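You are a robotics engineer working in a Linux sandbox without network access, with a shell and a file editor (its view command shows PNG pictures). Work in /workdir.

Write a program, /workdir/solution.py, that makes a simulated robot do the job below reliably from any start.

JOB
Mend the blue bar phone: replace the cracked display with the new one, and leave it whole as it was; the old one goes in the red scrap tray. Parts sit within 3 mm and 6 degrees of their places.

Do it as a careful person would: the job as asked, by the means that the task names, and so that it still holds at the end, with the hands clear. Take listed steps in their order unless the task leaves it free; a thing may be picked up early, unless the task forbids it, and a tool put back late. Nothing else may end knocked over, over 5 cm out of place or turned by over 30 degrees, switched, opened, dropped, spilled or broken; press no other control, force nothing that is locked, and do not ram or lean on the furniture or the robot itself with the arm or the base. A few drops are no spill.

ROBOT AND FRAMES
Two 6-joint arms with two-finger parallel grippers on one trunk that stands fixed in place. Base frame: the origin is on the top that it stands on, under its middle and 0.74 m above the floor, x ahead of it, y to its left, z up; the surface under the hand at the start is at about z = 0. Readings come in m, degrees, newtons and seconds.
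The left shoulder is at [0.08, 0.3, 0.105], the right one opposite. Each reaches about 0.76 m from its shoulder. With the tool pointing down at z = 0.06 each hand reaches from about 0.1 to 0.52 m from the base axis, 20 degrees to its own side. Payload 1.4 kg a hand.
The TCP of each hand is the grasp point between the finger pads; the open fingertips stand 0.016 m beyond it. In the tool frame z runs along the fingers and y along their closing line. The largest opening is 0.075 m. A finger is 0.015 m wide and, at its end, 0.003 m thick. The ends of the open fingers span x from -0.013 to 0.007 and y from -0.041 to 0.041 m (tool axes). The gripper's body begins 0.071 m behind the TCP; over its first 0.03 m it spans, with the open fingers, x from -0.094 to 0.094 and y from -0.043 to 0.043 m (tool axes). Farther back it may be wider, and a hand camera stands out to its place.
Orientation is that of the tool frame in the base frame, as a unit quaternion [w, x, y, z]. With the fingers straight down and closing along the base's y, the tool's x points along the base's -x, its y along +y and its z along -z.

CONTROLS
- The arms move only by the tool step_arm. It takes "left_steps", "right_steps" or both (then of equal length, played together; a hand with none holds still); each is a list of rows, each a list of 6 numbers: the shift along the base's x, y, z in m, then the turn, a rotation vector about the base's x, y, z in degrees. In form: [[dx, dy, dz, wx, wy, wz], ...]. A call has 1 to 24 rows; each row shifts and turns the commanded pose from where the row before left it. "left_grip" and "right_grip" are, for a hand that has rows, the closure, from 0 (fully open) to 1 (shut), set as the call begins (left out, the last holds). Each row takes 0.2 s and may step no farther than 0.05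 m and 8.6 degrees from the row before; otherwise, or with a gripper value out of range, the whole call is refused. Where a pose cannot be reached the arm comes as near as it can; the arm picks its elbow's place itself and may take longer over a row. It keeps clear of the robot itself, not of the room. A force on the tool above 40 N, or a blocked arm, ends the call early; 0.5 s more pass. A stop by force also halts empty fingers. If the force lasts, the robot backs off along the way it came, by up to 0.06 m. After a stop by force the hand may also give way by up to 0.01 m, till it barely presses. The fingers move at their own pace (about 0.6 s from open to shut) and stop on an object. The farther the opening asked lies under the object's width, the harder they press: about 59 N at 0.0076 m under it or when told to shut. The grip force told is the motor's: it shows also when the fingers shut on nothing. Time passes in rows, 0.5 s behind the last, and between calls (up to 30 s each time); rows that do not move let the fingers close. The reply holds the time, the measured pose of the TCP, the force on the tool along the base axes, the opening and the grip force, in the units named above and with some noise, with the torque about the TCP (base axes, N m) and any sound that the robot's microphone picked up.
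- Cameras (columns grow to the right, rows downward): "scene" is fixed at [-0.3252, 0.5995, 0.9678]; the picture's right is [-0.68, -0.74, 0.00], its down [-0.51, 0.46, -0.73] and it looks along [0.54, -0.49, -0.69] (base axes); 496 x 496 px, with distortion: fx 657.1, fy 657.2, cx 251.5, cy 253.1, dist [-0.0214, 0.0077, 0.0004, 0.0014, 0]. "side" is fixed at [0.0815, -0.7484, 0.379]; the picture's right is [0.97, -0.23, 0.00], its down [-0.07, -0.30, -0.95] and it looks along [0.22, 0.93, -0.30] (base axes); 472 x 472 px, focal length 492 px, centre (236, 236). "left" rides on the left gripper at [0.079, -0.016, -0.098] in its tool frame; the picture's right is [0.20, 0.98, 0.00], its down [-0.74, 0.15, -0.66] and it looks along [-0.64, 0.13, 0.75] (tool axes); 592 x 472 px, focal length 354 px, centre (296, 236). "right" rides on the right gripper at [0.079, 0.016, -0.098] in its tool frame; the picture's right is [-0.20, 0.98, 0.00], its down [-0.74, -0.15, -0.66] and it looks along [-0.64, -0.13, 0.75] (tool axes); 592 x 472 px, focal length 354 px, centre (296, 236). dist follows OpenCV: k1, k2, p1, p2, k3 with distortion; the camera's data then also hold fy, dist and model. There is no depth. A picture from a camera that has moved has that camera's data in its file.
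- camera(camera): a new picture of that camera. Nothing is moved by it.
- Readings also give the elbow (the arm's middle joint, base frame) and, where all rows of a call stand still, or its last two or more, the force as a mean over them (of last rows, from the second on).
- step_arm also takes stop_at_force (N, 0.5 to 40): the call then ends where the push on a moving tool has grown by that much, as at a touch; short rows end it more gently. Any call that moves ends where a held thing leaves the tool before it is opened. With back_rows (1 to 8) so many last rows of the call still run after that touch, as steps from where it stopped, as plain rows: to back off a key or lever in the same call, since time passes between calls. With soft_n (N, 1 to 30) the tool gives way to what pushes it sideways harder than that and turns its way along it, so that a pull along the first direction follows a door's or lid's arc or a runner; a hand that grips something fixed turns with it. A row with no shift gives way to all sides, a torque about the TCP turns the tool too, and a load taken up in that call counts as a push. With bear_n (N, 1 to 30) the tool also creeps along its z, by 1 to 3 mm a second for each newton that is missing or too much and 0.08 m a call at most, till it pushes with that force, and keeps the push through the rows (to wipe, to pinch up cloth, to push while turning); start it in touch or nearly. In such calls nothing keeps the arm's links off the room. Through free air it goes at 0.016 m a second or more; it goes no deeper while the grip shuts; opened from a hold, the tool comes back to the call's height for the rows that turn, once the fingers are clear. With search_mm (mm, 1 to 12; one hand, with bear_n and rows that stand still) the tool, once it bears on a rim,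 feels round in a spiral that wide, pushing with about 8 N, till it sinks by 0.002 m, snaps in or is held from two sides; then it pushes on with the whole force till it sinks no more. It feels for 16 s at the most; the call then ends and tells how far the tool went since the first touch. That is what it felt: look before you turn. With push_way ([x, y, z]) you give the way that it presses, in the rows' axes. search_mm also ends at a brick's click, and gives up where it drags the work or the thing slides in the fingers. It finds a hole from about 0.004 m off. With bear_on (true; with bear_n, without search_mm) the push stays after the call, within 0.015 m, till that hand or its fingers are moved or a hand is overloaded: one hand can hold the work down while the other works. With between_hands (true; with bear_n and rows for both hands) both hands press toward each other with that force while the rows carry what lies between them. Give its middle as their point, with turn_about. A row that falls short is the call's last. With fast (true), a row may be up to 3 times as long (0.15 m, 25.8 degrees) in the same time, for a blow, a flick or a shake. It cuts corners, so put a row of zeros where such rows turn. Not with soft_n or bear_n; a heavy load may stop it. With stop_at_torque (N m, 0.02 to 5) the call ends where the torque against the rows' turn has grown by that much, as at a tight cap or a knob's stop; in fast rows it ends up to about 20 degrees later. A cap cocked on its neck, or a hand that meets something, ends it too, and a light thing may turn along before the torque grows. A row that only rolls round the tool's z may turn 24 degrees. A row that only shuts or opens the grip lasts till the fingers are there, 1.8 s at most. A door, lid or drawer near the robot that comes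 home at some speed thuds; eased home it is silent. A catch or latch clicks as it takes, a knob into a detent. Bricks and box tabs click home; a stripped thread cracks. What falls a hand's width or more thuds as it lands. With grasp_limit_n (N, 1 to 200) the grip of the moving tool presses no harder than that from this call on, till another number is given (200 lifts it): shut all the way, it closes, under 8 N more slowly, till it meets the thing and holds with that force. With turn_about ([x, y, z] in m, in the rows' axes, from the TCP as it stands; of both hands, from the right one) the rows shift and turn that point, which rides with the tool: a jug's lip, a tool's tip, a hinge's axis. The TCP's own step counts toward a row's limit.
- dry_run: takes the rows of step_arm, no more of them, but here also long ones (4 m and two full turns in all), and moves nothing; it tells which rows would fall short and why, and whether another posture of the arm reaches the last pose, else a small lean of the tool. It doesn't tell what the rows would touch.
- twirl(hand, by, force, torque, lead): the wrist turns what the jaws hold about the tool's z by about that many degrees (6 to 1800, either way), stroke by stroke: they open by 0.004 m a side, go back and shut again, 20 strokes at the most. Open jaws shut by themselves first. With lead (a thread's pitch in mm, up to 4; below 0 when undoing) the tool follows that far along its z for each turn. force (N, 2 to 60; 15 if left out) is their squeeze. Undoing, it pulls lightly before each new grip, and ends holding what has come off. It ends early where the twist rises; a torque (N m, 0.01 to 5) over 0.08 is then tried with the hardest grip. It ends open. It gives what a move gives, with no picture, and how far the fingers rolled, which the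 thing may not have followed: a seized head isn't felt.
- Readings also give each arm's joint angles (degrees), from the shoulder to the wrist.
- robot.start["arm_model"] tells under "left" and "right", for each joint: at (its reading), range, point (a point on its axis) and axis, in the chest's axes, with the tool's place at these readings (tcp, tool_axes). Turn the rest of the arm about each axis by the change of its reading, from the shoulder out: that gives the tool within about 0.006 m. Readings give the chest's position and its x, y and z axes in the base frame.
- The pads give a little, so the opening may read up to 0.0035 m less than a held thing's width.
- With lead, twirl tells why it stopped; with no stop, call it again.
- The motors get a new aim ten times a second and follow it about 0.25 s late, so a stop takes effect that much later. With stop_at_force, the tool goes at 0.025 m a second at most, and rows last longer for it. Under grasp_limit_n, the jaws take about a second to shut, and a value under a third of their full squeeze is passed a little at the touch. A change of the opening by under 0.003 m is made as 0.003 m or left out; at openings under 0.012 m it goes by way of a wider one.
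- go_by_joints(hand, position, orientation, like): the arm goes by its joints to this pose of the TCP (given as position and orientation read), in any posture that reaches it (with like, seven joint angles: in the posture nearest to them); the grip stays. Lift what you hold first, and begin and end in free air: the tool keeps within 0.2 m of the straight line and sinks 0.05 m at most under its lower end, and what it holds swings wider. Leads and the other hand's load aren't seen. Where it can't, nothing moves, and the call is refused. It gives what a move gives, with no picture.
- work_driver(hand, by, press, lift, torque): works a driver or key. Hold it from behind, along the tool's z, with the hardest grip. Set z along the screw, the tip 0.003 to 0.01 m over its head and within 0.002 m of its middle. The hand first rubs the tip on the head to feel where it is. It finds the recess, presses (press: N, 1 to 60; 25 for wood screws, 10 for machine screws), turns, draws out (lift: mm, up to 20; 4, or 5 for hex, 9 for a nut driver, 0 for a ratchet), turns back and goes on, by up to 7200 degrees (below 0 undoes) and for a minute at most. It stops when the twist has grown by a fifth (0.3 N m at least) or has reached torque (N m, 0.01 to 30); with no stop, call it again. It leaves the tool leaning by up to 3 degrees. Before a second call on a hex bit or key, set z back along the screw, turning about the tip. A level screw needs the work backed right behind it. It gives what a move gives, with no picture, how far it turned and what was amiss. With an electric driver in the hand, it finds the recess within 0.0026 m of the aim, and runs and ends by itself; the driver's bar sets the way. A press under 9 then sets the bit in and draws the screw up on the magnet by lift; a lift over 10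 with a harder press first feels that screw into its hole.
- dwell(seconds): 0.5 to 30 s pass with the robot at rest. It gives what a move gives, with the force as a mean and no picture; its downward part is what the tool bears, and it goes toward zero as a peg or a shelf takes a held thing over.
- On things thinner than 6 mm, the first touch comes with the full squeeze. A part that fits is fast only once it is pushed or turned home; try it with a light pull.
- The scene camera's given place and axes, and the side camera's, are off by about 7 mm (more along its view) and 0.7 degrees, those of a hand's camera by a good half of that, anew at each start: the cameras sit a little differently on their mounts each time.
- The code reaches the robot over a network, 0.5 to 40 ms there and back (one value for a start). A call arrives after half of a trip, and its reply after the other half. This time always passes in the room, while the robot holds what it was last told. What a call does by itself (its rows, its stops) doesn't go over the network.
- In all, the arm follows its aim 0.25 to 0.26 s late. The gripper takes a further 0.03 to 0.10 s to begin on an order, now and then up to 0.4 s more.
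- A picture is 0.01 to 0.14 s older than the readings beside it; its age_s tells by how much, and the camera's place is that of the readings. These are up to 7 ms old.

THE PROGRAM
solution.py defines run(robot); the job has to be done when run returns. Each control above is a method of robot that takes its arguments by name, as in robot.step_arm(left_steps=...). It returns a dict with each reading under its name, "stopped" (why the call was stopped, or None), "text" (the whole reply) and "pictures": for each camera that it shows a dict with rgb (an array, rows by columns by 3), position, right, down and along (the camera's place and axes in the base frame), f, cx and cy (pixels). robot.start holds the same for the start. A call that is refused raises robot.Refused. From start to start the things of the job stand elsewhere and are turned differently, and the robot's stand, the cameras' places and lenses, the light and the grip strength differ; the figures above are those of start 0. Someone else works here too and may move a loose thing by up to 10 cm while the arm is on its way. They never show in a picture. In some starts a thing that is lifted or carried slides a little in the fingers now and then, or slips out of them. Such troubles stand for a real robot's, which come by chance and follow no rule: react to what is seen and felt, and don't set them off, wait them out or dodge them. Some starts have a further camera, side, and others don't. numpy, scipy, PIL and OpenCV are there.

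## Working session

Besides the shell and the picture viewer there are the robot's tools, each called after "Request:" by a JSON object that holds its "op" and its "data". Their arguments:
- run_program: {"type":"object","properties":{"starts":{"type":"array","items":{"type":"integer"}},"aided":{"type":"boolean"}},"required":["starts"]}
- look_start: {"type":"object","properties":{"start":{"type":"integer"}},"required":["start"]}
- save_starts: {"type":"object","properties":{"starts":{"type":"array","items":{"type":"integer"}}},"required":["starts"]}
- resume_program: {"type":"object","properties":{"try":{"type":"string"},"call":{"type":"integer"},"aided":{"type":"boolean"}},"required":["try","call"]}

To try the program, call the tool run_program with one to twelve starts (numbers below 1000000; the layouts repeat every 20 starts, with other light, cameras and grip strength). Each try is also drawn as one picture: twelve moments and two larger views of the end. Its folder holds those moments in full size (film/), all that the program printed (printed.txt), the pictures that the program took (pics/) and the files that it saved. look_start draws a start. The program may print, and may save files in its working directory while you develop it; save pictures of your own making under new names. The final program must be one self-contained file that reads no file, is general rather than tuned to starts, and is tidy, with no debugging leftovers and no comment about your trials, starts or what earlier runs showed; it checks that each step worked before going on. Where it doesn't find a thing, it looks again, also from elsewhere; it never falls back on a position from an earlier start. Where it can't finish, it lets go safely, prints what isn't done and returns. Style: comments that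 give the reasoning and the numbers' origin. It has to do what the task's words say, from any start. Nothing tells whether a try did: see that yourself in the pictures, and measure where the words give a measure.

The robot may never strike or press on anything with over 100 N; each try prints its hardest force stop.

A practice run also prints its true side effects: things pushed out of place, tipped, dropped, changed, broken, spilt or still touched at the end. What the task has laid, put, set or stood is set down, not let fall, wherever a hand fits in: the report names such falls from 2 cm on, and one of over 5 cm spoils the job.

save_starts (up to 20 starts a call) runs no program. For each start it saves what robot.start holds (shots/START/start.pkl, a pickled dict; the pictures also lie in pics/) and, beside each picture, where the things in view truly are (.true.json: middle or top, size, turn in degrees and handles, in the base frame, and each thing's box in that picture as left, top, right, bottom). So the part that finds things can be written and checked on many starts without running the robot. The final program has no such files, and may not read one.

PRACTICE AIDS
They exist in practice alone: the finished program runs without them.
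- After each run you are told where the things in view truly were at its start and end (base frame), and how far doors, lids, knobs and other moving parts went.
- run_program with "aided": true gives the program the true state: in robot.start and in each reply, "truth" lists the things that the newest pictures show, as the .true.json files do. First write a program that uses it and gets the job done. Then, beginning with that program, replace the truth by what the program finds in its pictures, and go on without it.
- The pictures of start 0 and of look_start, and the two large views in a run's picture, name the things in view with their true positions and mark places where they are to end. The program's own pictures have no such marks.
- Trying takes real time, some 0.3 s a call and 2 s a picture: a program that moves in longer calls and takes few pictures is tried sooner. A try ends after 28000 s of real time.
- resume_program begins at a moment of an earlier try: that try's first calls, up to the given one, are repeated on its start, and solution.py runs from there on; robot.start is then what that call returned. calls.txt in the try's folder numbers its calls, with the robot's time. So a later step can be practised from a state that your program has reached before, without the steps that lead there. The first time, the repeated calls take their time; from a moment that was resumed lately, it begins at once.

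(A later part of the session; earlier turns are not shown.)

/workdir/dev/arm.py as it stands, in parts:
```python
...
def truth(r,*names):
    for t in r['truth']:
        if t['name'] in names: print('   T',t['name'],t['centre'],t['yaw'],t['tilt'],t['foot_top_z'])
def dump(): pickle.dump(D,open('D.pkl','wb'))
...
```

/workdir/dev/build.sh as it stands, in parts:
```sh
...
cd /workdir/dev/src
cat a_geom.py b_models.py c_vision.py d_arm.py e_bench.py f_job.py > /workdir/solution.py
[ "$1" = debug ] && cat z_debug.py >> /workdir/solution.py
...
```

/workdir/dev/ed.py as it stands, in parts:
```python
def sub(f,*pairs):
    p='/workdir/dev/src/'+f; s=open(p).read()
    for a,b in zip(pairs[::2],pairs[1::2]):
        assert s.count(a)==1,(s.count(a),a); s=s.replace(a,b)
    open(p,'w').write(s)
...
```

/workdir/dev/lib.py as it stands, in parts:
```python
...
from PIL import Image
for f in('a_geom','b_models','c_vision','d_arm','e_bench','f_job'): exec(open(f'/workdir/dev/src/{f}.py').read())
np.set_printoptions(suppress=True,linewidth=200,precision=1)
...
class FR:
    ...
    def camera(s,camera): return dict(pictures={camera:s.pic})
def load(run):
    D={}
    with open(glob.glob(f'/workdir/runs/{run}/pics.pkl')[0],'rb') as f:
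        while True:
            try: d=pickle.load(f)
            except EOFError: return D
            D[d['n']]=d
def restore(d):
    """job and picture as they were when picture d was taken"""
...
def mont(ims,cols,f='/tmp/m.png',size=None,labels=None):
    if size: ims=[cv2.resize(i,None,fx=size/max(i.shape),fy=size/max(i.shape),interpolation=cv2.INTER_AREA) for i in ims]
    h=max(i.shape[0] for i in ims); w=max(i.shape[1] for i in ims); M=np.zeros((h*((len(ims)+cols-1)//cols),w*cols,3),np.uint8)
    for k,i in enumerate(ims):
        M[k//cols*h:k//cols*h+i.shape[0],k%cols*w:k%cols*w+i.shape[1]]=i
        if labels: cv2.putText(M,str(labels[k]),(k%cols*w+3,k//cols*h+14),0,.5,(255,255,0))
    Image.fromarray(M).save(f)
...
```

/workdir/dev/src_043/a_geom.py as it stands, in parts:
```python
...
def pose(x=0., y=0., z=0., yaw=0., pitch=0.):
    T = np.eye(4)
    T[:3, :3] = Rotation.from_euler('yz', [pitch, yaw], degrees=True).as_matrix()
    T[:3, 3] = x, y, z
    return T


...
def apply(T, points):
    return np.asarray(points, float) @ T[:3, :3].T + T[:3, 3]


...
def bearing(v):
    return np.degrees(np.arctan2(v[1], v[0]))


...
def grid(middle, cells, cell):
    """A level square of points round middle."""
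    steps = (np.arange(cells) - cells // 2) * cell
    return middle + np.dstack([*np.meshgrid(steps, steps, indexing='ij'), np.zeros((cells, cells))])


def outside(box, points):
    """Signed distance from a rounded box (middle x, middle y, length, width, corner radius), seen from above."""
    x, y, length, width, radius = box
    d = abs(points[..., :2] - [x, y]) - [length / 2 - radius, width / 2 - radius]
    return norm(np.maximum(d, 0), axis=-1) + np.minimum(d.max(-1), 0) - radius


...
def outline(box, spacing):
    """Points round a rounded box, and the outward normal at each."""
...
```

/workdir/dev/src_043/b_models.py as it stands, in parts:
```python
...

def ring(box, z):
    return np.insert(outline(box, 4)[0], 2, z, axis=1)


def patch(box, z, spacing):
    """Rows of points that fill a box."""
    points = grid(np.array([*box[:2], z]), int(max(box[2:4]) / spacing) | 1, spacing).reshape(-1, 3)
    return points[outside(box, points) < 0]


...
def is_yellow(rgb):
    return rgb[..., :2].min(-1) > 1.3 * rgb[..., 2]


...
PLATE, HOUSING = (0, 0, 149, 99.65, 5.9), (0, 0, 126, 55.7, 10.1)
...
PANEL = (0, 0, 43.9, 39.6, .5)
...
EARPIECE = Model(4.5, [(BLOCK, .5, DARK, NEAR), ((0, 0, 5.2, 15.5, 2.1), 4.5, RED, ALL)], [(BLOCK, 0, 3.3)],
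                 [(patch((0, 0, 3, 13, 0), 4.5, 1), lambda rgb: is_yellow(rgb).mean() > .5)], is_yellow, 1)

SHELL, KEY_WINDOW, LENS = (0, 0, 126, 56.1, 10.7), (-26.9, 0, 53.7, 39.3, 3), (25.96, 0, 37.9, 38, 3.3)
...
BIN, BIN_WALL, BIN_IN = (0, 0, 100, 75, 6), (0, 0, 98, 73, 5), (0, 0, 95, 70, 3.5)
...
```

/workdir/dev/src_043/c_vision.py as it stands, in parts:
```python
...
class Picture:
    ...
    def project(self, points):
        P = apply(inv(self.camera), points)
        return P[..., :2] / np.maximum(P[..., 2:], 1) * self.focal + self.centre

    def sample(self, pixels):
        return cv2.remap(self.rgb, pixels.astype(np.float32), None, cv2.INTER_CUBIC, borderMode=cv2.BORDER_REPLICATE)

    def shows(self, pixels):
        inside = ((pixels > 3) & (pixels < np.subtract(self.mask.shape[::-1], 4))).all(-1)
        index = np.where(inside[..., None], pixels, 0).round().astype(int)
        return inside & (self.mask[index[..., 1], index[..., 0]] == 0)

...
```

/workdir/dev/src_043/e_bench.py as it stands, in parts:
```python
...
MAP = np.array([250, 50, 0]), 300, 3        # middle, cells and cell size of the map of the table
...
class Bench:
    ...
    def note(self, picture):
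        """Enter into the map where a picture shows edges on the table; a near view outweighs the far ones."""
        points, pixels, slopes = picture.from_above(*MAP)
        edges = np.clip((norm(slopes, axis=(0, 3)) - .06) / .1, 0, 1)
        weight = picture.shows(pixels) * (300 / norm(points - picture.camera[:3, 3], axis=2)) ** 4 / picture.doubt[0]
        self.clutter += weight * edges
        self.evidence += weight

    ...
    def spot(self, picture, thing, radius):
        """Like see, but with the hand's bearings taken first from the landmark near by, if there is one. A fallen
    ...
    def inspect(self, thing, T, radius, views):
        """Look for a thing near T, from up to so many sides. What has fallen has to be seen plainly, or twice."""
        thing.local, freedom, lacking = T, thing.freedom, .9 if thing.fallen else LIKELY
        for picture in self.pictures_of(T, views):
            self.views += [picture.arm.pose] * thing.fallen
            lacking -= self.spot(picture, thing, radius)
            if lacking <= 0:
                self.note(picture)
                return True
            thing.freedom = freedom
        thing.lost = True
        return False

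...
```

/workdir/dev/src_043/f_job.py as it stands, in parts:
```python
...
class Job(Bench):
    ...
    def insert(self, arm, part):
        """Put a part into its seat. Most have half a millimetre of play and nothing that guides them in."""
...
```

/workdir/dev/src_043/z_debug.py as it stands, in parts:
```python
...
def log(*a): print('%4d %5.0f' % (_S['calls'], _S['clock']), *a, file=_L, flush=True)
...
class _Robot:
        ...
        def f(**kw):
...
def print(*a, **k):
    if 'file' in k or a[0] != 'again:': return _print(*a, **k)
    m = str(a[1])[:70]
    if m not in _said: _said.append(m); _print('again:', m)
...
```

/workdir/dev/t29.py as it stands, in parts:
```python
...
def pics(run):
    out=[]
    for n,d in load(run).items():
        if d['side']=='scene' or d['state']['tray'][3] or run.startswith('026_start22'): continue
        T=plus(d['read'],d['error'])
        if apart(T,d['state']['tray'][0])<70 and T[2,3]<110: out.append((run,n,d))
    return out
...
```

```bash
cd /workdir/dev; cat ed.py; python - <<'E'
exec(open('/workdir/dev/ed.py').read())
sub('b_models','''    return rgb[..., :2].min(-1) > 1.3 * rgb[..., 2]
''','''    """The earpiece's pad has about twice as much red and green as blue, but only 1.25 times when it is overexposed."""
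    return rgb[..., :2].min(-1) > 1.2 * rgb[..., 2]
''','''                 [(patch((0, 0, 3, 13, 0), 4.5, 1), lambda rgb: is_yellow(rgb).mean() > .5)], is_yellow, 1)
''','''                 [(patch((0, 0, 3, 13, 0), 4.5, 1), lambda rgb: is_yellow(rgb).mean() > .6),
                  # The labels on the holders are yellow too, but larger.
                  (ring((0, 0, 12, 24, 4), 2, 1.5), lambda rgb: is_yellow(rgb).mean() < .35)], is_yellow, 1)
''','''def ring(box, z):
    return np.insert(outline(box, 4)[0], 2, z, axis=1)''','''def ring(box, z, spacing=4):
    return np.insert(outline(box, spacing)[0], 2, z, axis=1)''')
sub('e_bench','''            if lacking <= 0:
                self.note(picture)
                return True
''','''            if lacking <= 0:
                if self.cover.base is self.phone:           # later on, parts lie about that will not stay there
                    self.note(picture)
                return True
''')
E
cat > t47.py <<'E'
exec(open('/workdir/dev/lib.py').read())
import re
from multiprocessing import Pool
def one(n):
    j,p,B=restore(D[n]); t=B['earpiece']; s=j.spot(p,t,140)
    return n,round(s,2),t.pose[:3,3].round().tolist(),round(bearing(t.pose[:3,0]))
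D=load('043_start61')
with Pool(2) as P:
    for r in P.map(one,[42,43,44,45,46,47,50,52,68,70,71,72,75,80,84,92,95,100,103,109]): print(r)
E
time python t47.py
```

```text
def sub(f,*pairs):
    p='/workdir/dev/src/'+f; s=open(p).read()
    for a,b in zip(pairs[::2],pairs[1::2]):
        assert s.count(a)==1,(s.count(a),a); s=s.replace(a,b)
    open(p,'w').write(s)
def span(f,a,b,new):
    p='/workdir/dev/src/'+f; s=open(p).read(); i=s.index(a); k=s.index(b,i) if b else len(s)
    open(p,'w').write(s[:i]+new+s[k:])
(42, 0, [341.0, -178.0, 6.0], 6)
(43, 0, [341.0, -178.0, 6.0], 6)
(44, np.float64(0.72), [330.0, -42.0, 14.0], -88)
(45, np.float64(0.65), [321.0, -43.0, 11.0], -176)
(46, 0, [321.0, -43.0, 11.0], -176)
(47, np.float64(0.89), [403.0, -81.0, 22.0], 179)
(50, 0, [291.0, -99.0, 0.0], 7)
(52, 0, [411.0, -101.0, 17.0], -4)
(68, np.float64(0.74), [340.0, -124.0, 10.0], -90)
(70, np.float64(0.84), [447.0, -321.0, 0.0], 0)
(71, np.float64(0.93), [440.0, -331.0, 0.0], 0)
(72, np.float64(0.78), [430.0, -335.0, 0.0], 1)
(75, np.float64(0.77), [413.0, -348.0, 0.0], 2)
(80, np.float64(0.82), [430.0, -358.0, 0.0], 2)
(84, np.float64(0.8), [451.0, -376.0, 0.0], 3)
(92, np.float64(0.86), [455.0, -328.0, 0.0], -1)
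(95, np.float64(0.91), [436.0, -344.0, 0.0], 0)
(100, np.float64(0.9), [435.0, -342.0, 0.0], -2)
(103, np.float64(0.95), [436.0, -342.0, 0.0], -2)
(109, np.float64(0.93), [442.0, -344.0, 0.0], -2)Traceback (most recent call last):
  File "<stdin>", line 2, in <module>
  File "<string>", line 2, in sub
FileNotFoundError: [Errno 2] No such file or directory: '/workdir/dev/src/b_models'

real	0m11.625s
user	0m22.386s
sys	0m0.161s
```

```bash
cd /workdir/dev; python - <<'E'
exec(open('/workdir/dev/ed.py').read())
sub('b_models.py','''    return rgb[..., :2].min(-1) > 1.3 * rgb[..., 2]
''','''    """The earpiece's pad has about twice as much red and green as blue, but only 1.25 times when it is overexposed."""
    return rgb[..., :2].min(-1) > 1.2 * rgb[..., 2]
''','''                 [(patch((0, 0, 3, 13, 0), 4.5, 1), lambda rgb: is_yellow(rgb).mean() > .5)], is_yellow, 1)
''','''                 [(patch((0, 0, 3, 13, 0), 4.5, 1), lambda rgb: is_yellow(rgb).mean() > .6),
                  # The labels on the holders are yellow too, but larger.
                  (ring((0, 0, 12, 24, 4), 2, 1.5), lambda rgb: is_yellow(rgb).mean() < .35)], is_yellow, 1)
''','''def ring(box, z):
    return np.insert(outline(box, 4)[0], 2, z, axis=1)''','''def ring(box, z, spacing=4):
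    return np.insert(outline(box, spacing)[0], 2, z, axis=1)''')
sub('e_bench.py','''            if lacking <= 0:
                self.note(picture)
                return True
''','''            if lacking <= 0:
                if self.cover.base is self.phone:           # later on, parts lie about that will not stay there
                    self.note(picture)
                return True
''')
E
time python t47.py
```

```text
(42, np.float64(0.91), [304.0, -204.0, 7.0], -17)
(43, np.float64(0.95), [304.0, -203.0, 7.0], -20)
(44, 0, [291.0, -99.0, 0.0], 7)
(45, np.float64(0.75), [329.0, -49.0, 14.0], -89)
(46, 0, [321.0, -43.0, 11.0], -176)
(47, 0, [321.0, -43.0, 11.0], -176)
(50, 0, [291.0, -99.0, 0.0], 7)
(52, 0, [411.0, -69.0, 17.0], 2)
(68, np.float64(0.75), [370.0, -123.0, 10.0], -88)
(70, 0, [421.0, -336.0, 7.0], -3)
(71, 0, [447.0, -321.0, 0.0], 0)
(72, 0, [440.0, -331.0, 0.0], 0)
(75, 0, [429.0, -372.0, 0.0], 0)
(80, 0, [428.0, -352.0, 0.0], 1)
(84, 0, [441.0, -330.0, 0.0], 1)
(92, 0, [435.0, -378.0, 0.0], -1)
(95, 0, [449.0, -340.0, 0.0], 2)
(100, 0, [431.0, -342.0, 0.0], -1)
(103, 0, [439.0, -347.0, 0.0], -3)
(109, 0, [433.0, -362.0, 0.0], -3)
real	0m10.876s
user	0m20.895s
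sys	0m0.188s
```

```bash
cd /workdir/dev; python - <<'E'
exec(open('/workdir/dev/ed.py').read())
sub('b_models.py','''    return rgb[..., :2].min(-1) > 1.2 * rgb[..., 2]
''','''    return (rgb[..., :2].min(-1) > 1.2 * rgb[..., 2]) & (rgb[..., 0] < 1.4 * rgb[..., 1])       # and it is not orange
''')
E
python t47.py | head -9; cat > t48.py <<'E'
exec(open('/workdir/dev/lib.py').read())
from multiprocessing import Pool
def one(run):
    try: D=load(run)
    except Exception: return None
    if len(D)<19: return None
    S=np.zeros((300,300)); W=S+1e-3; truth={}
    for n,d in D.items():
        if d['state']['cover'][1]!='phone' or n>22: break
        truth.update(d['truth'])
        if n<15 and d['side']!='scene':
            d=dict(d,mount=[e for e in D.values() if e['side']==d['side']][-1]['mount'])
        j,p,B=restore(d)
        if n>15:
            t=next((t for t in (j.phone,j.new,j.tray) if not t.lost and j.spot(p,t,0)),None) if n==16 else None
        points=grid(*MAP); pixels=p.project(points); c=np.log(p.sample(pixels).clip(0)+20)
        w=p.shows(pixels)*(300/norm(points-p.camera[:3,3],axis=2))**4/p.doubt[0]
        S+=w*(c[...,2]-c[...,0]); W+=w
    ph=np.array(truth['rear housing']['centre'][:2])*1e3 if 'rear housing' in truth else None
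    if ph is None: return None
    off=D[max(D)]['state']['phone'][0][:2,3]-ph
    return run,S/W,W,{k:(np.array(t['centre'][:2])*1e3,t['yaw']+90) for k,t in truth.items() if 'leaflet' in k},off
runs=[f.split('/')[3] for f in sorted(glob.glob('/workdir/runs/0[234]*/pics.pkl')) if f.split('/')[3][:3] in('023','024','025','038','039','040','041','042','043')]
with Pool(2) as P: R=[r for r in P.map(one,runs,1) if r]
pickle.dump(R,open('/tmp/blue.pkl','wb')); print(len(R),sorted({int(r[0].split('start')[1])%20 for r in R}))
seen={}
for r in R: seen.setdefault(int(r[0].split('start')[1])%20,r)
mont([np.dstack([((r[1]+.3)*220).clip(0,255).astype(np.uint8)[::-1,::-1]]*3) for k,r in sorted(seen.items())],5,labels=sorted(seen))
E
time python t48.py
```

```text
(42, np.float64(0.91), [304.0, -204.0, 7.0], -17)
(43, np.float64(0.95), [304.0, -203.0, 7.0], -20)
(44, 0, [291.0, -99.0, 0.0], 7)
(45, 0, [330.0, -42.0, 14.0], -88)
(46, 0, [321.0, -43.0, 11.0], -176)
(47, np.float64(0.89), [403.0, -81.0, 22.0], 179)
(50, np.float64(0.67), [400.0, -48.0, 17.0], 73)
(52, np.float64(0.93), [308.0, -202.0, 7.0], -16)
(68, np.float64(0.69), [309.0, -201.0, 7.0], -19)
36 [0, 1, 3, 4, 5, 6, 7, 8, 9, 10, 11, 12, 13, 14, 15, 16, 17, 18, 19]
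real	0m30.758s
user	0m58.226s
sys	0m1.207s
```

View /tmp/m.png

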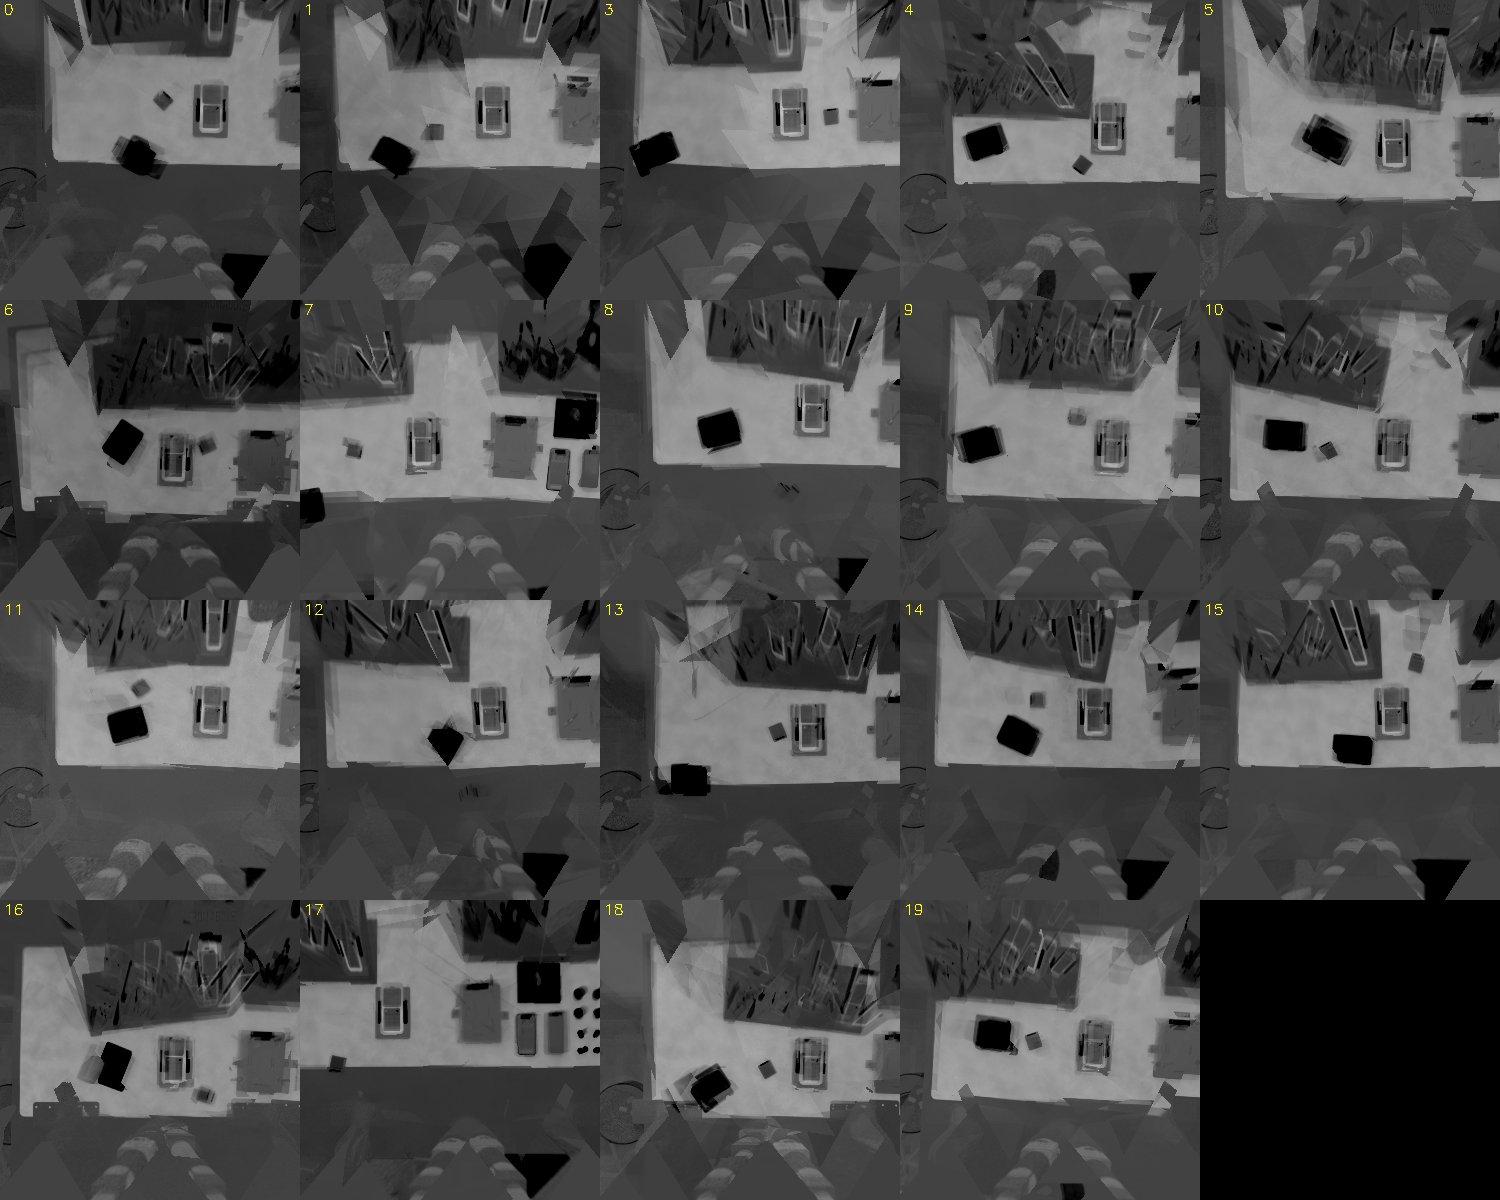

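```bash
cd /workdir/dev; cat > t49.py <<'E'
exec(open('/workdir/dev/lib.py').read())
R=pickle.load(open('/tmp/blue.pkl','rb')); points=grid(*MAP); ims=[]; seen=set()
for run,blue,W,L,off in R:
    st=list(load(run).values())[20]['state']
    mat=blue>np.percentile(blue,90)-.22
    for k,box in (('phone',PLATE),('tray',BIN),('new display',PANEL)): mat|=outside(box,apply(inv(st[k][0]),points))<8
    mat=cv2.morphologyEx(mat.astype(np.uint8),cv2.MORPH_OPEN,np.ones((9,9)))
    H=np.where(mat.any(0),(points[...,0]*mat).max(0),999); H=cv2.erode(H[None],np.ones((1,11)))[0]
    c,yaw=L['bar phone leaflet']; F=apply(pose(*(c+off),0,yaw),[(-96,y,0) for y in np.linspace(-210,210,15)])
    F=F[F[:,1]<495]; e=np.interp(F[:,1],points[0,:,1],H)-F[:,0]
    print(run,e.round().astype(int))
    k=int(run.split('start')[1])%20
    if k not in seen:
        seen.add(k); im=np.dstack([((blue+.3)*220).clip(0,255).astype(np.uint8)]*3); im[((H.clip(0,695)-250)/3+150).astype(int),np.arange(300)]=(255,0,0); ims.append(im[::-1,::-1])
mont(ims,5)
E
python t49.py
```

```text
023_start13 [  2   0   1   5   0   1   1  -1  -3  -2  -1  -3  -2  -1 189]
023_start28 [-25  -2  -3  -2   0  -1  -2   0  -1   9   8  10  12   8   8]
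023_start29 [-4 -4 -1 -1  2  5  5  5  5  5  5 12 17 20 20]
023_start33 [  2   2   3   1  -1   0  -1  -1  -3  -2  -1  -3  -3  -4 189]
025_start12 [ 233  225   -7   11   38   36   34   33   31   18   16   18   28   27 -107]
025_start13 [ 2  0  4  2 -1  0  1 -1 -3 -2 -1 -3 -2 -4  5]
025_start14 [ 2 -3 -2 -1  7 14 12 11 12 12 15 16 20 21 25]
025_start28 [-21  -4  -2   0  -1   0  -7  -8  -6  11   8  11  13  10  11]
038_start38 [-3 -5 -5 -4 -1 -1  0 -3  0  1  4  5  5  2  3]
038_start39 [  -4   -5    3    8   10   12    8    7    9   11   10   12   11    7 -210]
038_start43 [ 2  0  0 -2 -2 -1  3 15 15 16 16 14 11 18 26]
039_start44 [297 276 274 284  -8  -9 -11  -9  -8 -42 -35 -10 -11 -14 -17]
039_start45 [ -4 -11  -6  -4  -1  -2  -6   3  -7 -10   4   0  -4  26  48]
039_start46 [ -2   2   1   0  -3  -2   1   5   2   3   4   4   5 -10  -9]
039_start47 [ -1  -3 -17 -22 -23 -25 -30 -29 -19 -21 -23 -25]
040_start47 [ -4  -3 -16 -18 -23 -25 -30 -29 -19 -21 -26 -25]
040_start48 [-23  -5  -5  -3  -1 -26   0  -2   0   2  16  15  14  12  12]
040_start49 [-4 -4 -1 -1 -1 -1 -1  8  5  5  5 15 14 17 23]
040_start50 [ 4  5  5  3  4  6  9 12 13  5 10 14 14 14 12]
041_start47 [ -1  -3 -17 -19 -24 -26 -31 -33 -17 -21 -23 -25]
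041_start50 [ 4  5  5  3  4  5  6 13 13  8 11 13 13 14  9]
041_start51 [-1  0  1  3  4  8  3  1 -1 -3 -4 -7 -6  4 11]
041_start52 [161 240  -4  -2  44  39  37  39  34  18  16  24  34  35  -8]
041_start53 [  3   1   2   3   1  -1   0  -2  -2  -4  -3  -2  -4  -3 241]
041_start54 [ 1 -1 -2 -1  0 14 12 12 13 13 15 16 20 21 19]
042_start47 [  0  -2 -16 -18 -23 -25 -30 -29 -16 -21 -23 -25]
042_start50 [ 4  5  6  4  5  5  7 13 14  8 11 13 14 15  8]
042_start51 [-1  1  2  3  4  8  3  1 -1 -3 -5 -4 -6  4 11]
042_start52 [ -3 149  -6  -7  23  44  42  43  39  19  18  28  39  40  -7]
042_start53 [ 3  1  2  3  1 -1  0  1 -2 -4 -3 -5 -4 -3 10]
043_start55 [231  -4  -3  -5 -10  -9  -5  -7  -6  -8 -10  -6  -7  -6 -38]
043_start56 [-5 -6 -7 -6 -4 -2 -1 -1 -5 -2  3  5  7 -4 -2]
043_start57 [253  -2  -2  -2   4   4   1  -5]
043_start58 [ 16 259  -2  -4  -1   0   0  -3   1   1   2   3   4  -3  65]
043_start60 [-2 -2 -1 -1  0  3  7  7 11 29 42 43 31 38 41]
043_start61 [  2   2   1   1   3   3   2  -1 -38 -38 -33 -33 -36 -40 -44]
```

View /tmp/m.png

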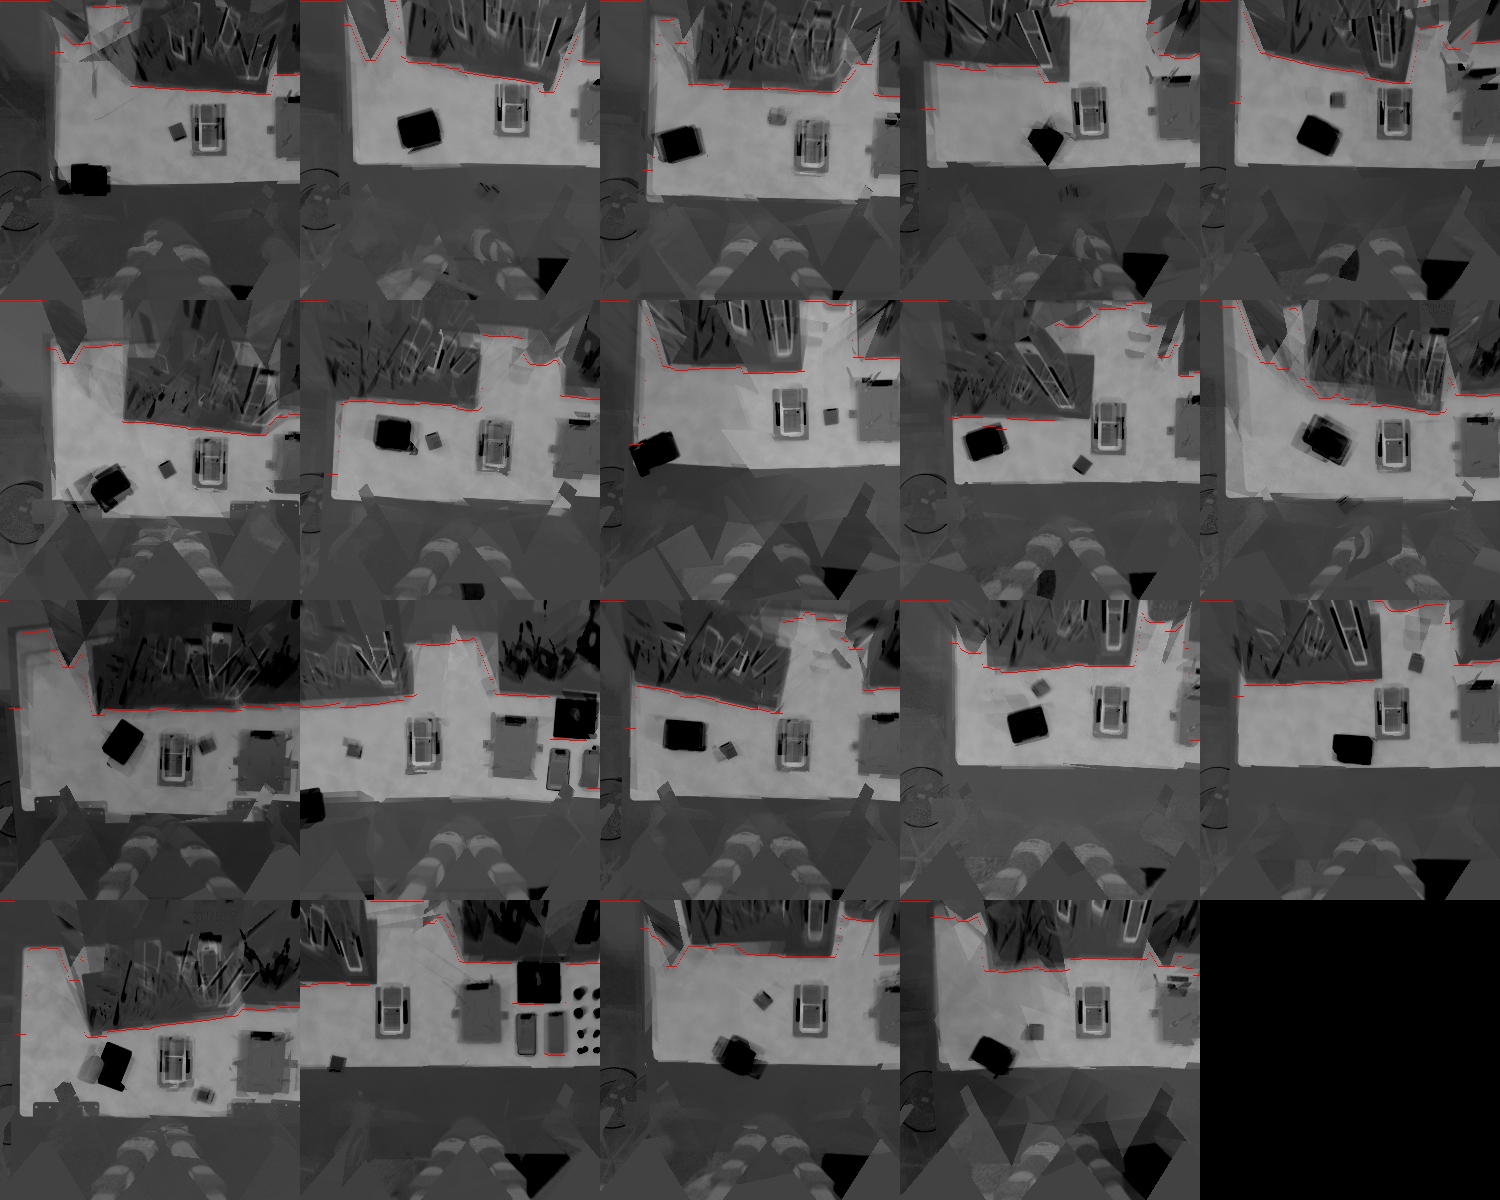

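```bash
cd /workdir/dev; sed -i "s/^_DROP = .*/_DROP = []/" src/z_debug.py; ./build.sh debug
```

```text
1706 /workdir/solution.py
```

Request:
{"op": "run_program", "data": {"starts": [62,64,76,78,66,79], "aided": true}}

```text
start 62: the program ran to its end; ended at 453 s after 410 calls; force stops 0; side effects: none; picture: runs/044_start62/film.png
truly, at the start (base frame, m): new display middle [0.46, -0.168, 0.003], turned -133.0 degrees; call key strip middle [0.3, -0.13, 0.026], turned -90.0 degrees; number keypad middle [0.27, -0.13, 0.026], turned -90.0 degrees; rear housing middle [0.306, -0.13, 0.014], turned -90.0 degrees; steel inner frame middle [0.306, -0.13, 0.02], turned -90.0 degrees; blue front cover middle [0.306, -0.13, 0.023], turned -90.0 degrees; cracked display middle [0.33, -0.13, 0.019], turned -90.0 degrees; scrap tray top [0.221, 0.041, 0.004], turned 144.0 degrees; bar phone leaflet middle [0.561, 0.095, 0.133], turned -92.0 degrees; red pressure plate middle [0.401, -0.57, 0.017], turned 0.0 degrees; screen press leaflet middle [0.569, -0.545, 0.133], turned -90.0 degrees; gold phone body middle [0.246, -0.53, 0.004], turned -90.0 degrees; red scrap tray middle [0.221, 0.041, 0.01], turned 144.0 degrees; new white screen middle [0.246, -0.62, 0.015], turned -90.0 degrees
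truly, at the end (base frame, m): new display middle [0.33, -0.13, 0.019], turned -90.0 degrees; call key strip middle [0.3, -0.13, 0.026], turned -90.0 degrees; number keypad middle [0.271, -0.13, 0.026], turned -90.0 degrees; rear housing middle [0.306, -0.13, 0.014], turned -90.0 degrees; steel inner frame middle [0.306, -0.13, 0.02], turned -90.0 degrees; blue front cover middle [0.306, -0.13, 0.023], turned -90.0 degrees; cracked display middle [0.222, 0.041, 0.007], turned -36.0 degrees; scrap tray top [0.221, 0.041, 0.004], turned 144.0 degrees; gold phone body middle [0.246, -0.53, 0.004], turned -90.0 degrees; new white screen middle [0.246, -0.62, 0.015], turned -90.0 degrees; screen rest middle [0.246, -0.62, 0.007], turned -90.0 degrees; red pressure plate middle [0.401, -0.57, 0.017], turned 0.0 degrees; red scrap tray middle [0.221, 0.041, 0.01], turned 144.0 degrees; screen press leaflet middle [0.569, -0.545, 0.133], turned -90.0 degrees
again: the cover has moved
done
calls 410 pics 72 clock 453 cpu 45 real 708

start 64: the program ran to its end; ended at 485 s after 405 calls; force stops 0; side effects: none; picture: runs/044_start64/film.png
truly, at the start (base frame, m): new display middle [0.2, -0.056, 0.003], turned -127.0 degrees; call key strip middle [0.3, -0.13, 0.026], turned -90.0 degrees; number keypad middle [0.27, -0.13, 0.026], turned -90.0 degrees; rear housing middle [0.306, -0.13, 0.014], turned -90.0 degrees; steel inner frame middle [0.306, -0.13, 0.02], turned -90.0 degrees; blue front cover middle [0.306, -0.13, 0.023], turned -90.0 degrees; cracked display middle [0.33, -0.13, 0.019], turned -90.0 degrees; scrap tray top [0.266, 0.245, 0.004], turned -73.0 degrees; red scrap tray middle [0.266, 0.245, 0.01], turned -73.0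 degrees; bar phone leaflet middle [0.442, 0.13, 0.133], turned -93.0 degrees; red pressure plate middle [0.401, -0.57, 0.017], turned 0.0 degrees; screen press leaflet middle [0.569, -0.545, 0.133], turned -90.0 degrees; gold phone body middle [0.246, -0.53, 0.004], turned -90.0 degrees; new white screen middle [0.246, -0.62, 0.015], turned -90.0 degrees; screen rest middle [0.246, -0.62, 0.007], turned -90.0 degrees
truly, at the end (base frame, m): new display middle [0.33, -0.13, 0.019], turned -90.0 degrees; call key strip middle [0.3, -0.13, 0.026], turned -90.0 degrees; number keypad middle [0.27, -0.13, 0.026], turned -90.0 degrees; rear housing middle [0.306, -0.13, 0.014], turned -90.0 degrees; steel inner frame middle [0.306, -0.13, 0.02], turned -90.0 degrees; blue front cover middle [0.306, -0.13, 0.023], turned -90.0 degrees; cracked display middle [0.267, 0.246, 0.007], turned -13.0 degrees; scrap tray top [0.266, 0.245, 0.004], turned -73.0 degrees; gold phone body middle [0.246, -0.53, 0.004], turned -90.0 degrees; red scrap tray middle [0.266, 0.245, 0.01], turned -73.0 degrees; new white screen middle [0.246, -0.62, 0.015], turned -90.0 degrees; screen rest middle [0.246, -0.62, 0.007], turned -90.0 degrees; red pressure plate middle [0.401, -0.57, 0.017], turned 0.0 degrees; bar phone leaflet middle [0.45, 0.14, 0.133], turned -92.0 degrees; screen press leaflet middle [0.569, -0.545, 0.133], turned -90.0 degrees
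done
calls 405 pics 71 clock 484 cpu 43 real 693

start 76: the program ran to its end; ended at 1118 s after 840 calls; force stops 0; side effects: none; picture: runs/044_start76/film.png
truly, at the start (base frame, m): new display middle [0.111, -0.118, 0.003], turned -17.0 degrees; call key strip middle [0.2, -0.03, 0.026], turned -90.0 degrees; number keypad middle [0.17, -0.03, 0.026], turned -90.0 degrees; rear housing middle [0.206, -0.03, 0.014], turned -90.0 degrees; steel inner frame middle [0.206, -0.03, 0.02], turned -90.0 degrees; blue front cover middle [0.206, -0.03, 0.023], turned -90.0 degrees; cracked display middle [0.23, -0.03, 0.019], turned -90.0 degrees; scrap tray top [0.192, 0.153, 0.004], turned 160.0 degrees; red scrap tray middle [0.192, 0.153, 0.01], turned 160.0 degrees; red pressure plate middle [0.301, -0.47, 0.017], turned 0.0 degrees; screen press leaflet middle [0.469, -0.445, 0.133], turned -90.0 degrees; gold phone body middle [0.146, -0.43, 0.004], turned -90.0 degrees; bar phone leaflet middle [0.415, 0.032, 0.133], turned -81.0 degrees; new white screen middle [0.146, -0.52, 0.015], turned -90.0 degrees; screen rest middle [0.146, -0.52, 0.007], turned -90.0 degrees
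truly, at the end (base frame, m): new display middle [0.23, -0.03, 0.019], turned -90.0 degrees; earpiece middle [0.258, -0.029, 0.025], turned -90.0 degrees; call key strip middle [0.2, -0.03, 0.026], turned -90.0 degrees; number keypad middle [0.17, -0.03, 0.026], turned -90.0 degrees; rear housing middle [0.206, -0.03, 0.014], turned -90.0 degrees; steel inner frame middle [0.206, -0.03, 0.02], turned -90.0 degrees; blue front cover middle [0.206, -0.03, 0.023], turned -90.0 degrees; cracked display middle [0.192, 0.159, 0.007], turned -140.0 degrees; scrap tray top [0.192, 0.157, 0.004], turned 161.0 degrees; gold phone body middle [0.146, -0.43, 0.004], turned -90.0 degrees; new white screen middle [0.146, -0.52, 0.015], turned -90.0 degrees; red pressure plate middle [0.301, -0.47, 0.017], turned 0.0 degrees; screen rest middle [0.146, -0.52, 0.007], turned -90.0 degrees; red scrap tray middle [0.192, 0.157, 0.01], turned 161.0 degrees; screen press leaflet middle [0.469, -0.445, 0.133], turned -90.0 degrees; bar phone leaflet middle [0.415, 0.032, 0.133], turned -81.0 degrees
again: the left arm: stopped in row 11 (left hand): the held thing left the t
again: the cracked display is not where it was
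done
calls 840 pics 138 clock 1118 cpu 107 real 1445

start 78: the program ran to its end; ended at 513 s after 365 calls; force stops 0; side effects: none; picture: runs/044_start78/film.png
truly, at the start (base frame, m): new display middle [0.188, -0.002, 0.003], turned 120.0 degrees; earpiece middle [0.258, -0.13, 0.025], turned -90.0 degrees; call key strip middle [0.2, -0.13, 0.026], turned -90.0 degrees; number keypad middle [0.17, -0.13, 0.026], turned -90.0 degrees; rear housing middle [0.206, -0.13, 0.014], turned -90.0 degrees; steel inner frame middle [0.206, -0.13, 0.02], turned -90.0 degrees; blue front cover middle [0.206, -0.13, 0.023], turned -90.0 degrees; cracked display middle [0.23, -0.13, 0.019], turned -90.0 degrees; scrap tray top [0.138, 0.172, 0.004], turned -56.0 degrees; bar phone leaflet middle [0.411, -0.085, 0.133], turned -95.0 degrees; red scrap tray middle [0.138, 0.172, 0.01], turned -56.0 degrees; screen press leaflet middle [0.469, -0.545, 0.133], turned -90.0 degrees; red pressure plate middle [0.301, -0.57, 0.017], turned 0.0 degrees; gold phone body middle [0.146, -0.53, 0.004], turned -90.0 degrees; new white screen middle [0.146, -0.62, 0.015], turned -90.0 degrees; screen rest middle [0.146, -0.62, 0.007], turned -90.0 degrees
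truly, at the end (base frame, m): new display middle [0.23, -0.13, 0.019], turned -90.0 degrees; earpiece middle [0.258, -0.129, 0.025], turned -90.0 degrees; call key strip middle [0.2, -0.13, 0.026], turned -90.0 degrees; number keypad middle [0.17, -0.13, 0.026], turned -90.0 degrees; rear housing middle [0.206, -0.13, 0.014], turned -90.0 degrees; steel inner frame middle [0.206, -0.13, 0.02], turned -90.0 degrees; blue front cover middle [0.206, -0.13, 0.023], turned -90.0 degrees; cracked display middle [0.138, 0.174, 0.007], turned -86.0 degrees; scrap tray top [0.138, 0.172, 0.004], turned -56.0 degrees; gold phone body middle [0.146, -0.53, 0.004], turned -90.0 degrees; red pressure plate middle [0.301, -0.57, 0.017], turned 0.0 degrees; new white screen middle [0.146, -0.62, 0.015], turned -90.0 degrees; screen rest middle [0.146, -0.62, 0.007], turned -90.0 degrees; red scrap tray middle [0.138, 0.172, 0.01], turned -56.0 degrees; screen press leaflet middle [0.469, -0.545, 0.133], turned -90.0 degrees; bar phone leaflet middle [0.416, -0.088, 0.133], turned -94.0 degrees
again: the left arm: stopped in row 11 (left hand): the held thing left the t
again: the cover has moved
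done
calls 365 pics 71 clock 513 cpu 53 real 719

start 66: the program ran to its end; ended at 486 s after 372 calls; force stops 0; side effects: none; picture: runs/044_start66/film.png
truly, at the start (base frame, m): new display middle [0.253, -0.119, 0.003], turned -154.0 degrees; call key strip middle [0.2, -0.03, 0.026], turned -90.0 degrees; number keypad middle [0.17, -0.03, 0.026], turned -90.0 degrees; rear housing middle [0.206, -0.03, 0.014], turned -90.0 degrees; steel inner frame middle [0.206, -0.03, 0.02], turned -90.0 degrees; blue front cover middle [0.206, -0.03, 0.023], turned -90.0 degrees; cracked display middle [0.23, -0.03, 0.019], turned -90.0 degrees; red pressure plate middle [0.301, -0.47, 0.017], turned 0.0 degrees; screen press leaflet middle [0.469, -0.445, 0.133], turned -90.0 degrees; gold phone body middle [0.146, -0.43, 0.004], turned -90.0 degrees; red scrap tray middle [0.248, 0.131, 0.01], turned 148.0 degrees; bar phone leaflet middle [0.454, 0.007, 0.133], turned -89.0 degrees; new white screen middle [0.146, -0.52, 0.015], turned -90.0 degrees
truly, at the end (base frame, m): new display middle [0.23, -0.03, 0.019], turned -90.0 degrees; earpiece middle [0.258, -0.03, 0.025], turned -90.0 degrees; call key strip middle [0.2, -0.03, 0.026], turned -90.0 degrees; number keypad middle [0.17, -0.03, 0.026], turned -90.0 degrees; rear housing middle [0.206, -0.03, 0.014], turned -90.0 degrees; steel inner frame middle [0.206, -0.03, 0.02], turned -90.0 degrees; blue front cover middle [0.206, -0.03, 0.023], turned -90.0 degrees; cracked display middle [0.25, 0.131, 0.007], turned -92.0 degrees; scrap tray top [0.249, 0.131, 0.004], turned 148.0 degrees; gold phone body middle [0.146, -0.43, 0.004], turned -90.0 degrees; new white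 screen middle [0.146, -0.52, 0.015], turned -90.0 degrees; screen rest middle [0.146, -0.52, 0.007], turned -90.0 degrees; red pressure plate middle [0.301, -0.47, 0.017], turned 0.0 degrees; screen press leaflet middle [0.469, -0.445, 0.133], turned -90.0 degrees; red scrap tray middle [0.249, 0.131, 0.01], turned 148.0 degrees
done
calls 372 pics 67 clock 486 cpu 45 real 722

start 79: the program ran to its end; ended at 530 s after 355 calls; force stops 0; side effects: none; picture: runs/044_start79/film.png
truly, at the start (base frame, m): new display middle [0.263, 0.101, 0.003], turned 112.0 degrees; call key strip middle [0.25, -0.08, 0.026], turned -90.0 degrees; number keypad middle [0.22, -0.08, 0.026], turned -90.0 degrees; rear housing middle [0.256, -0.08, 0.014], turned -90.0 degrees; steel inner frame middle [0.256, -0.08, 0.02], turned -90.0 degrees; blue front cover middle [0.256, -0.08, 0.023], turned -90.0 degrees; cracked display middle [0.28, -0.08, 0.019], turned -90.0 degrees; scrap tray top [0.276, 0.221, 0.004], turned -93.0 degrees; red scrap tray middle [0.276, 0.221, 0.01], turned -93.0 degrees; bar phone leaflet middle [0.474, 0.185, 0.133], turned -92.0 degrees; screen press leaflet middle [0.519, -0.495, 0.133], turned -90.0 degrees; red pressure plate middle [0.351, -0.52, 0.017], turned 0.0 degrees; gold phone body middle [0.196, -0.48, 0.004], turned -90.0 degrees
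truly, at the end (base frame, m): new display middle [0.28, -0.079, 0.019], turned -90.0 degrees; earpiece middle [0.308, -0.08, 0.025], turned -90.0 degrees; call key strip middle [0.25, -0.08, 0.026], turned -90.0 degrees; number keypad middle [0.22, -0.079, 0.026], turned -90.0 degrees; rear housing middle [0.256, -0.08, 0.014], turned -90.0 degrees; steel inner frame middle [0.256, -0.08, 0.02], turned -90.0 degrees; blue front cover middle [0.256, -0.08, 0.023], turned -90.0 degrees; cracked display middle [0.278, 0.223, 0.007], turned -3.0 degrees; scrap tray top [0.276, 0.221, 0.004], turned -93.0 degrees; gold phone body middle [0.196, -0.48, 0.004], turned -90.0 degrees; new white screen middle [0.196, -0.57, 0.015], turned -90.0 degrees; screen rest middle [0.196, -0.57, 0.007], turned -90.0 degrees; red scrap tray middle [0.276, 0.221, 0.01], turned -93.0 degrees; red pressure plate middle [0.351, -0.52, 0.017], turned 0.0 degrees; screen press leaflet middle [0.519, -0.495, 0.133], turned -90.0 degrees; bar phone leaflet middle [0.474, 0.185, 0.133], turned -92.0 degrees
again: the left arm: stopped in row 20 (left hand): the held thing left the t
again: the right arm: stopped in row 2 (right hand): the held thing left the 
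done
calls 355 pics 75 clock 530 cpu 62 real 725
```

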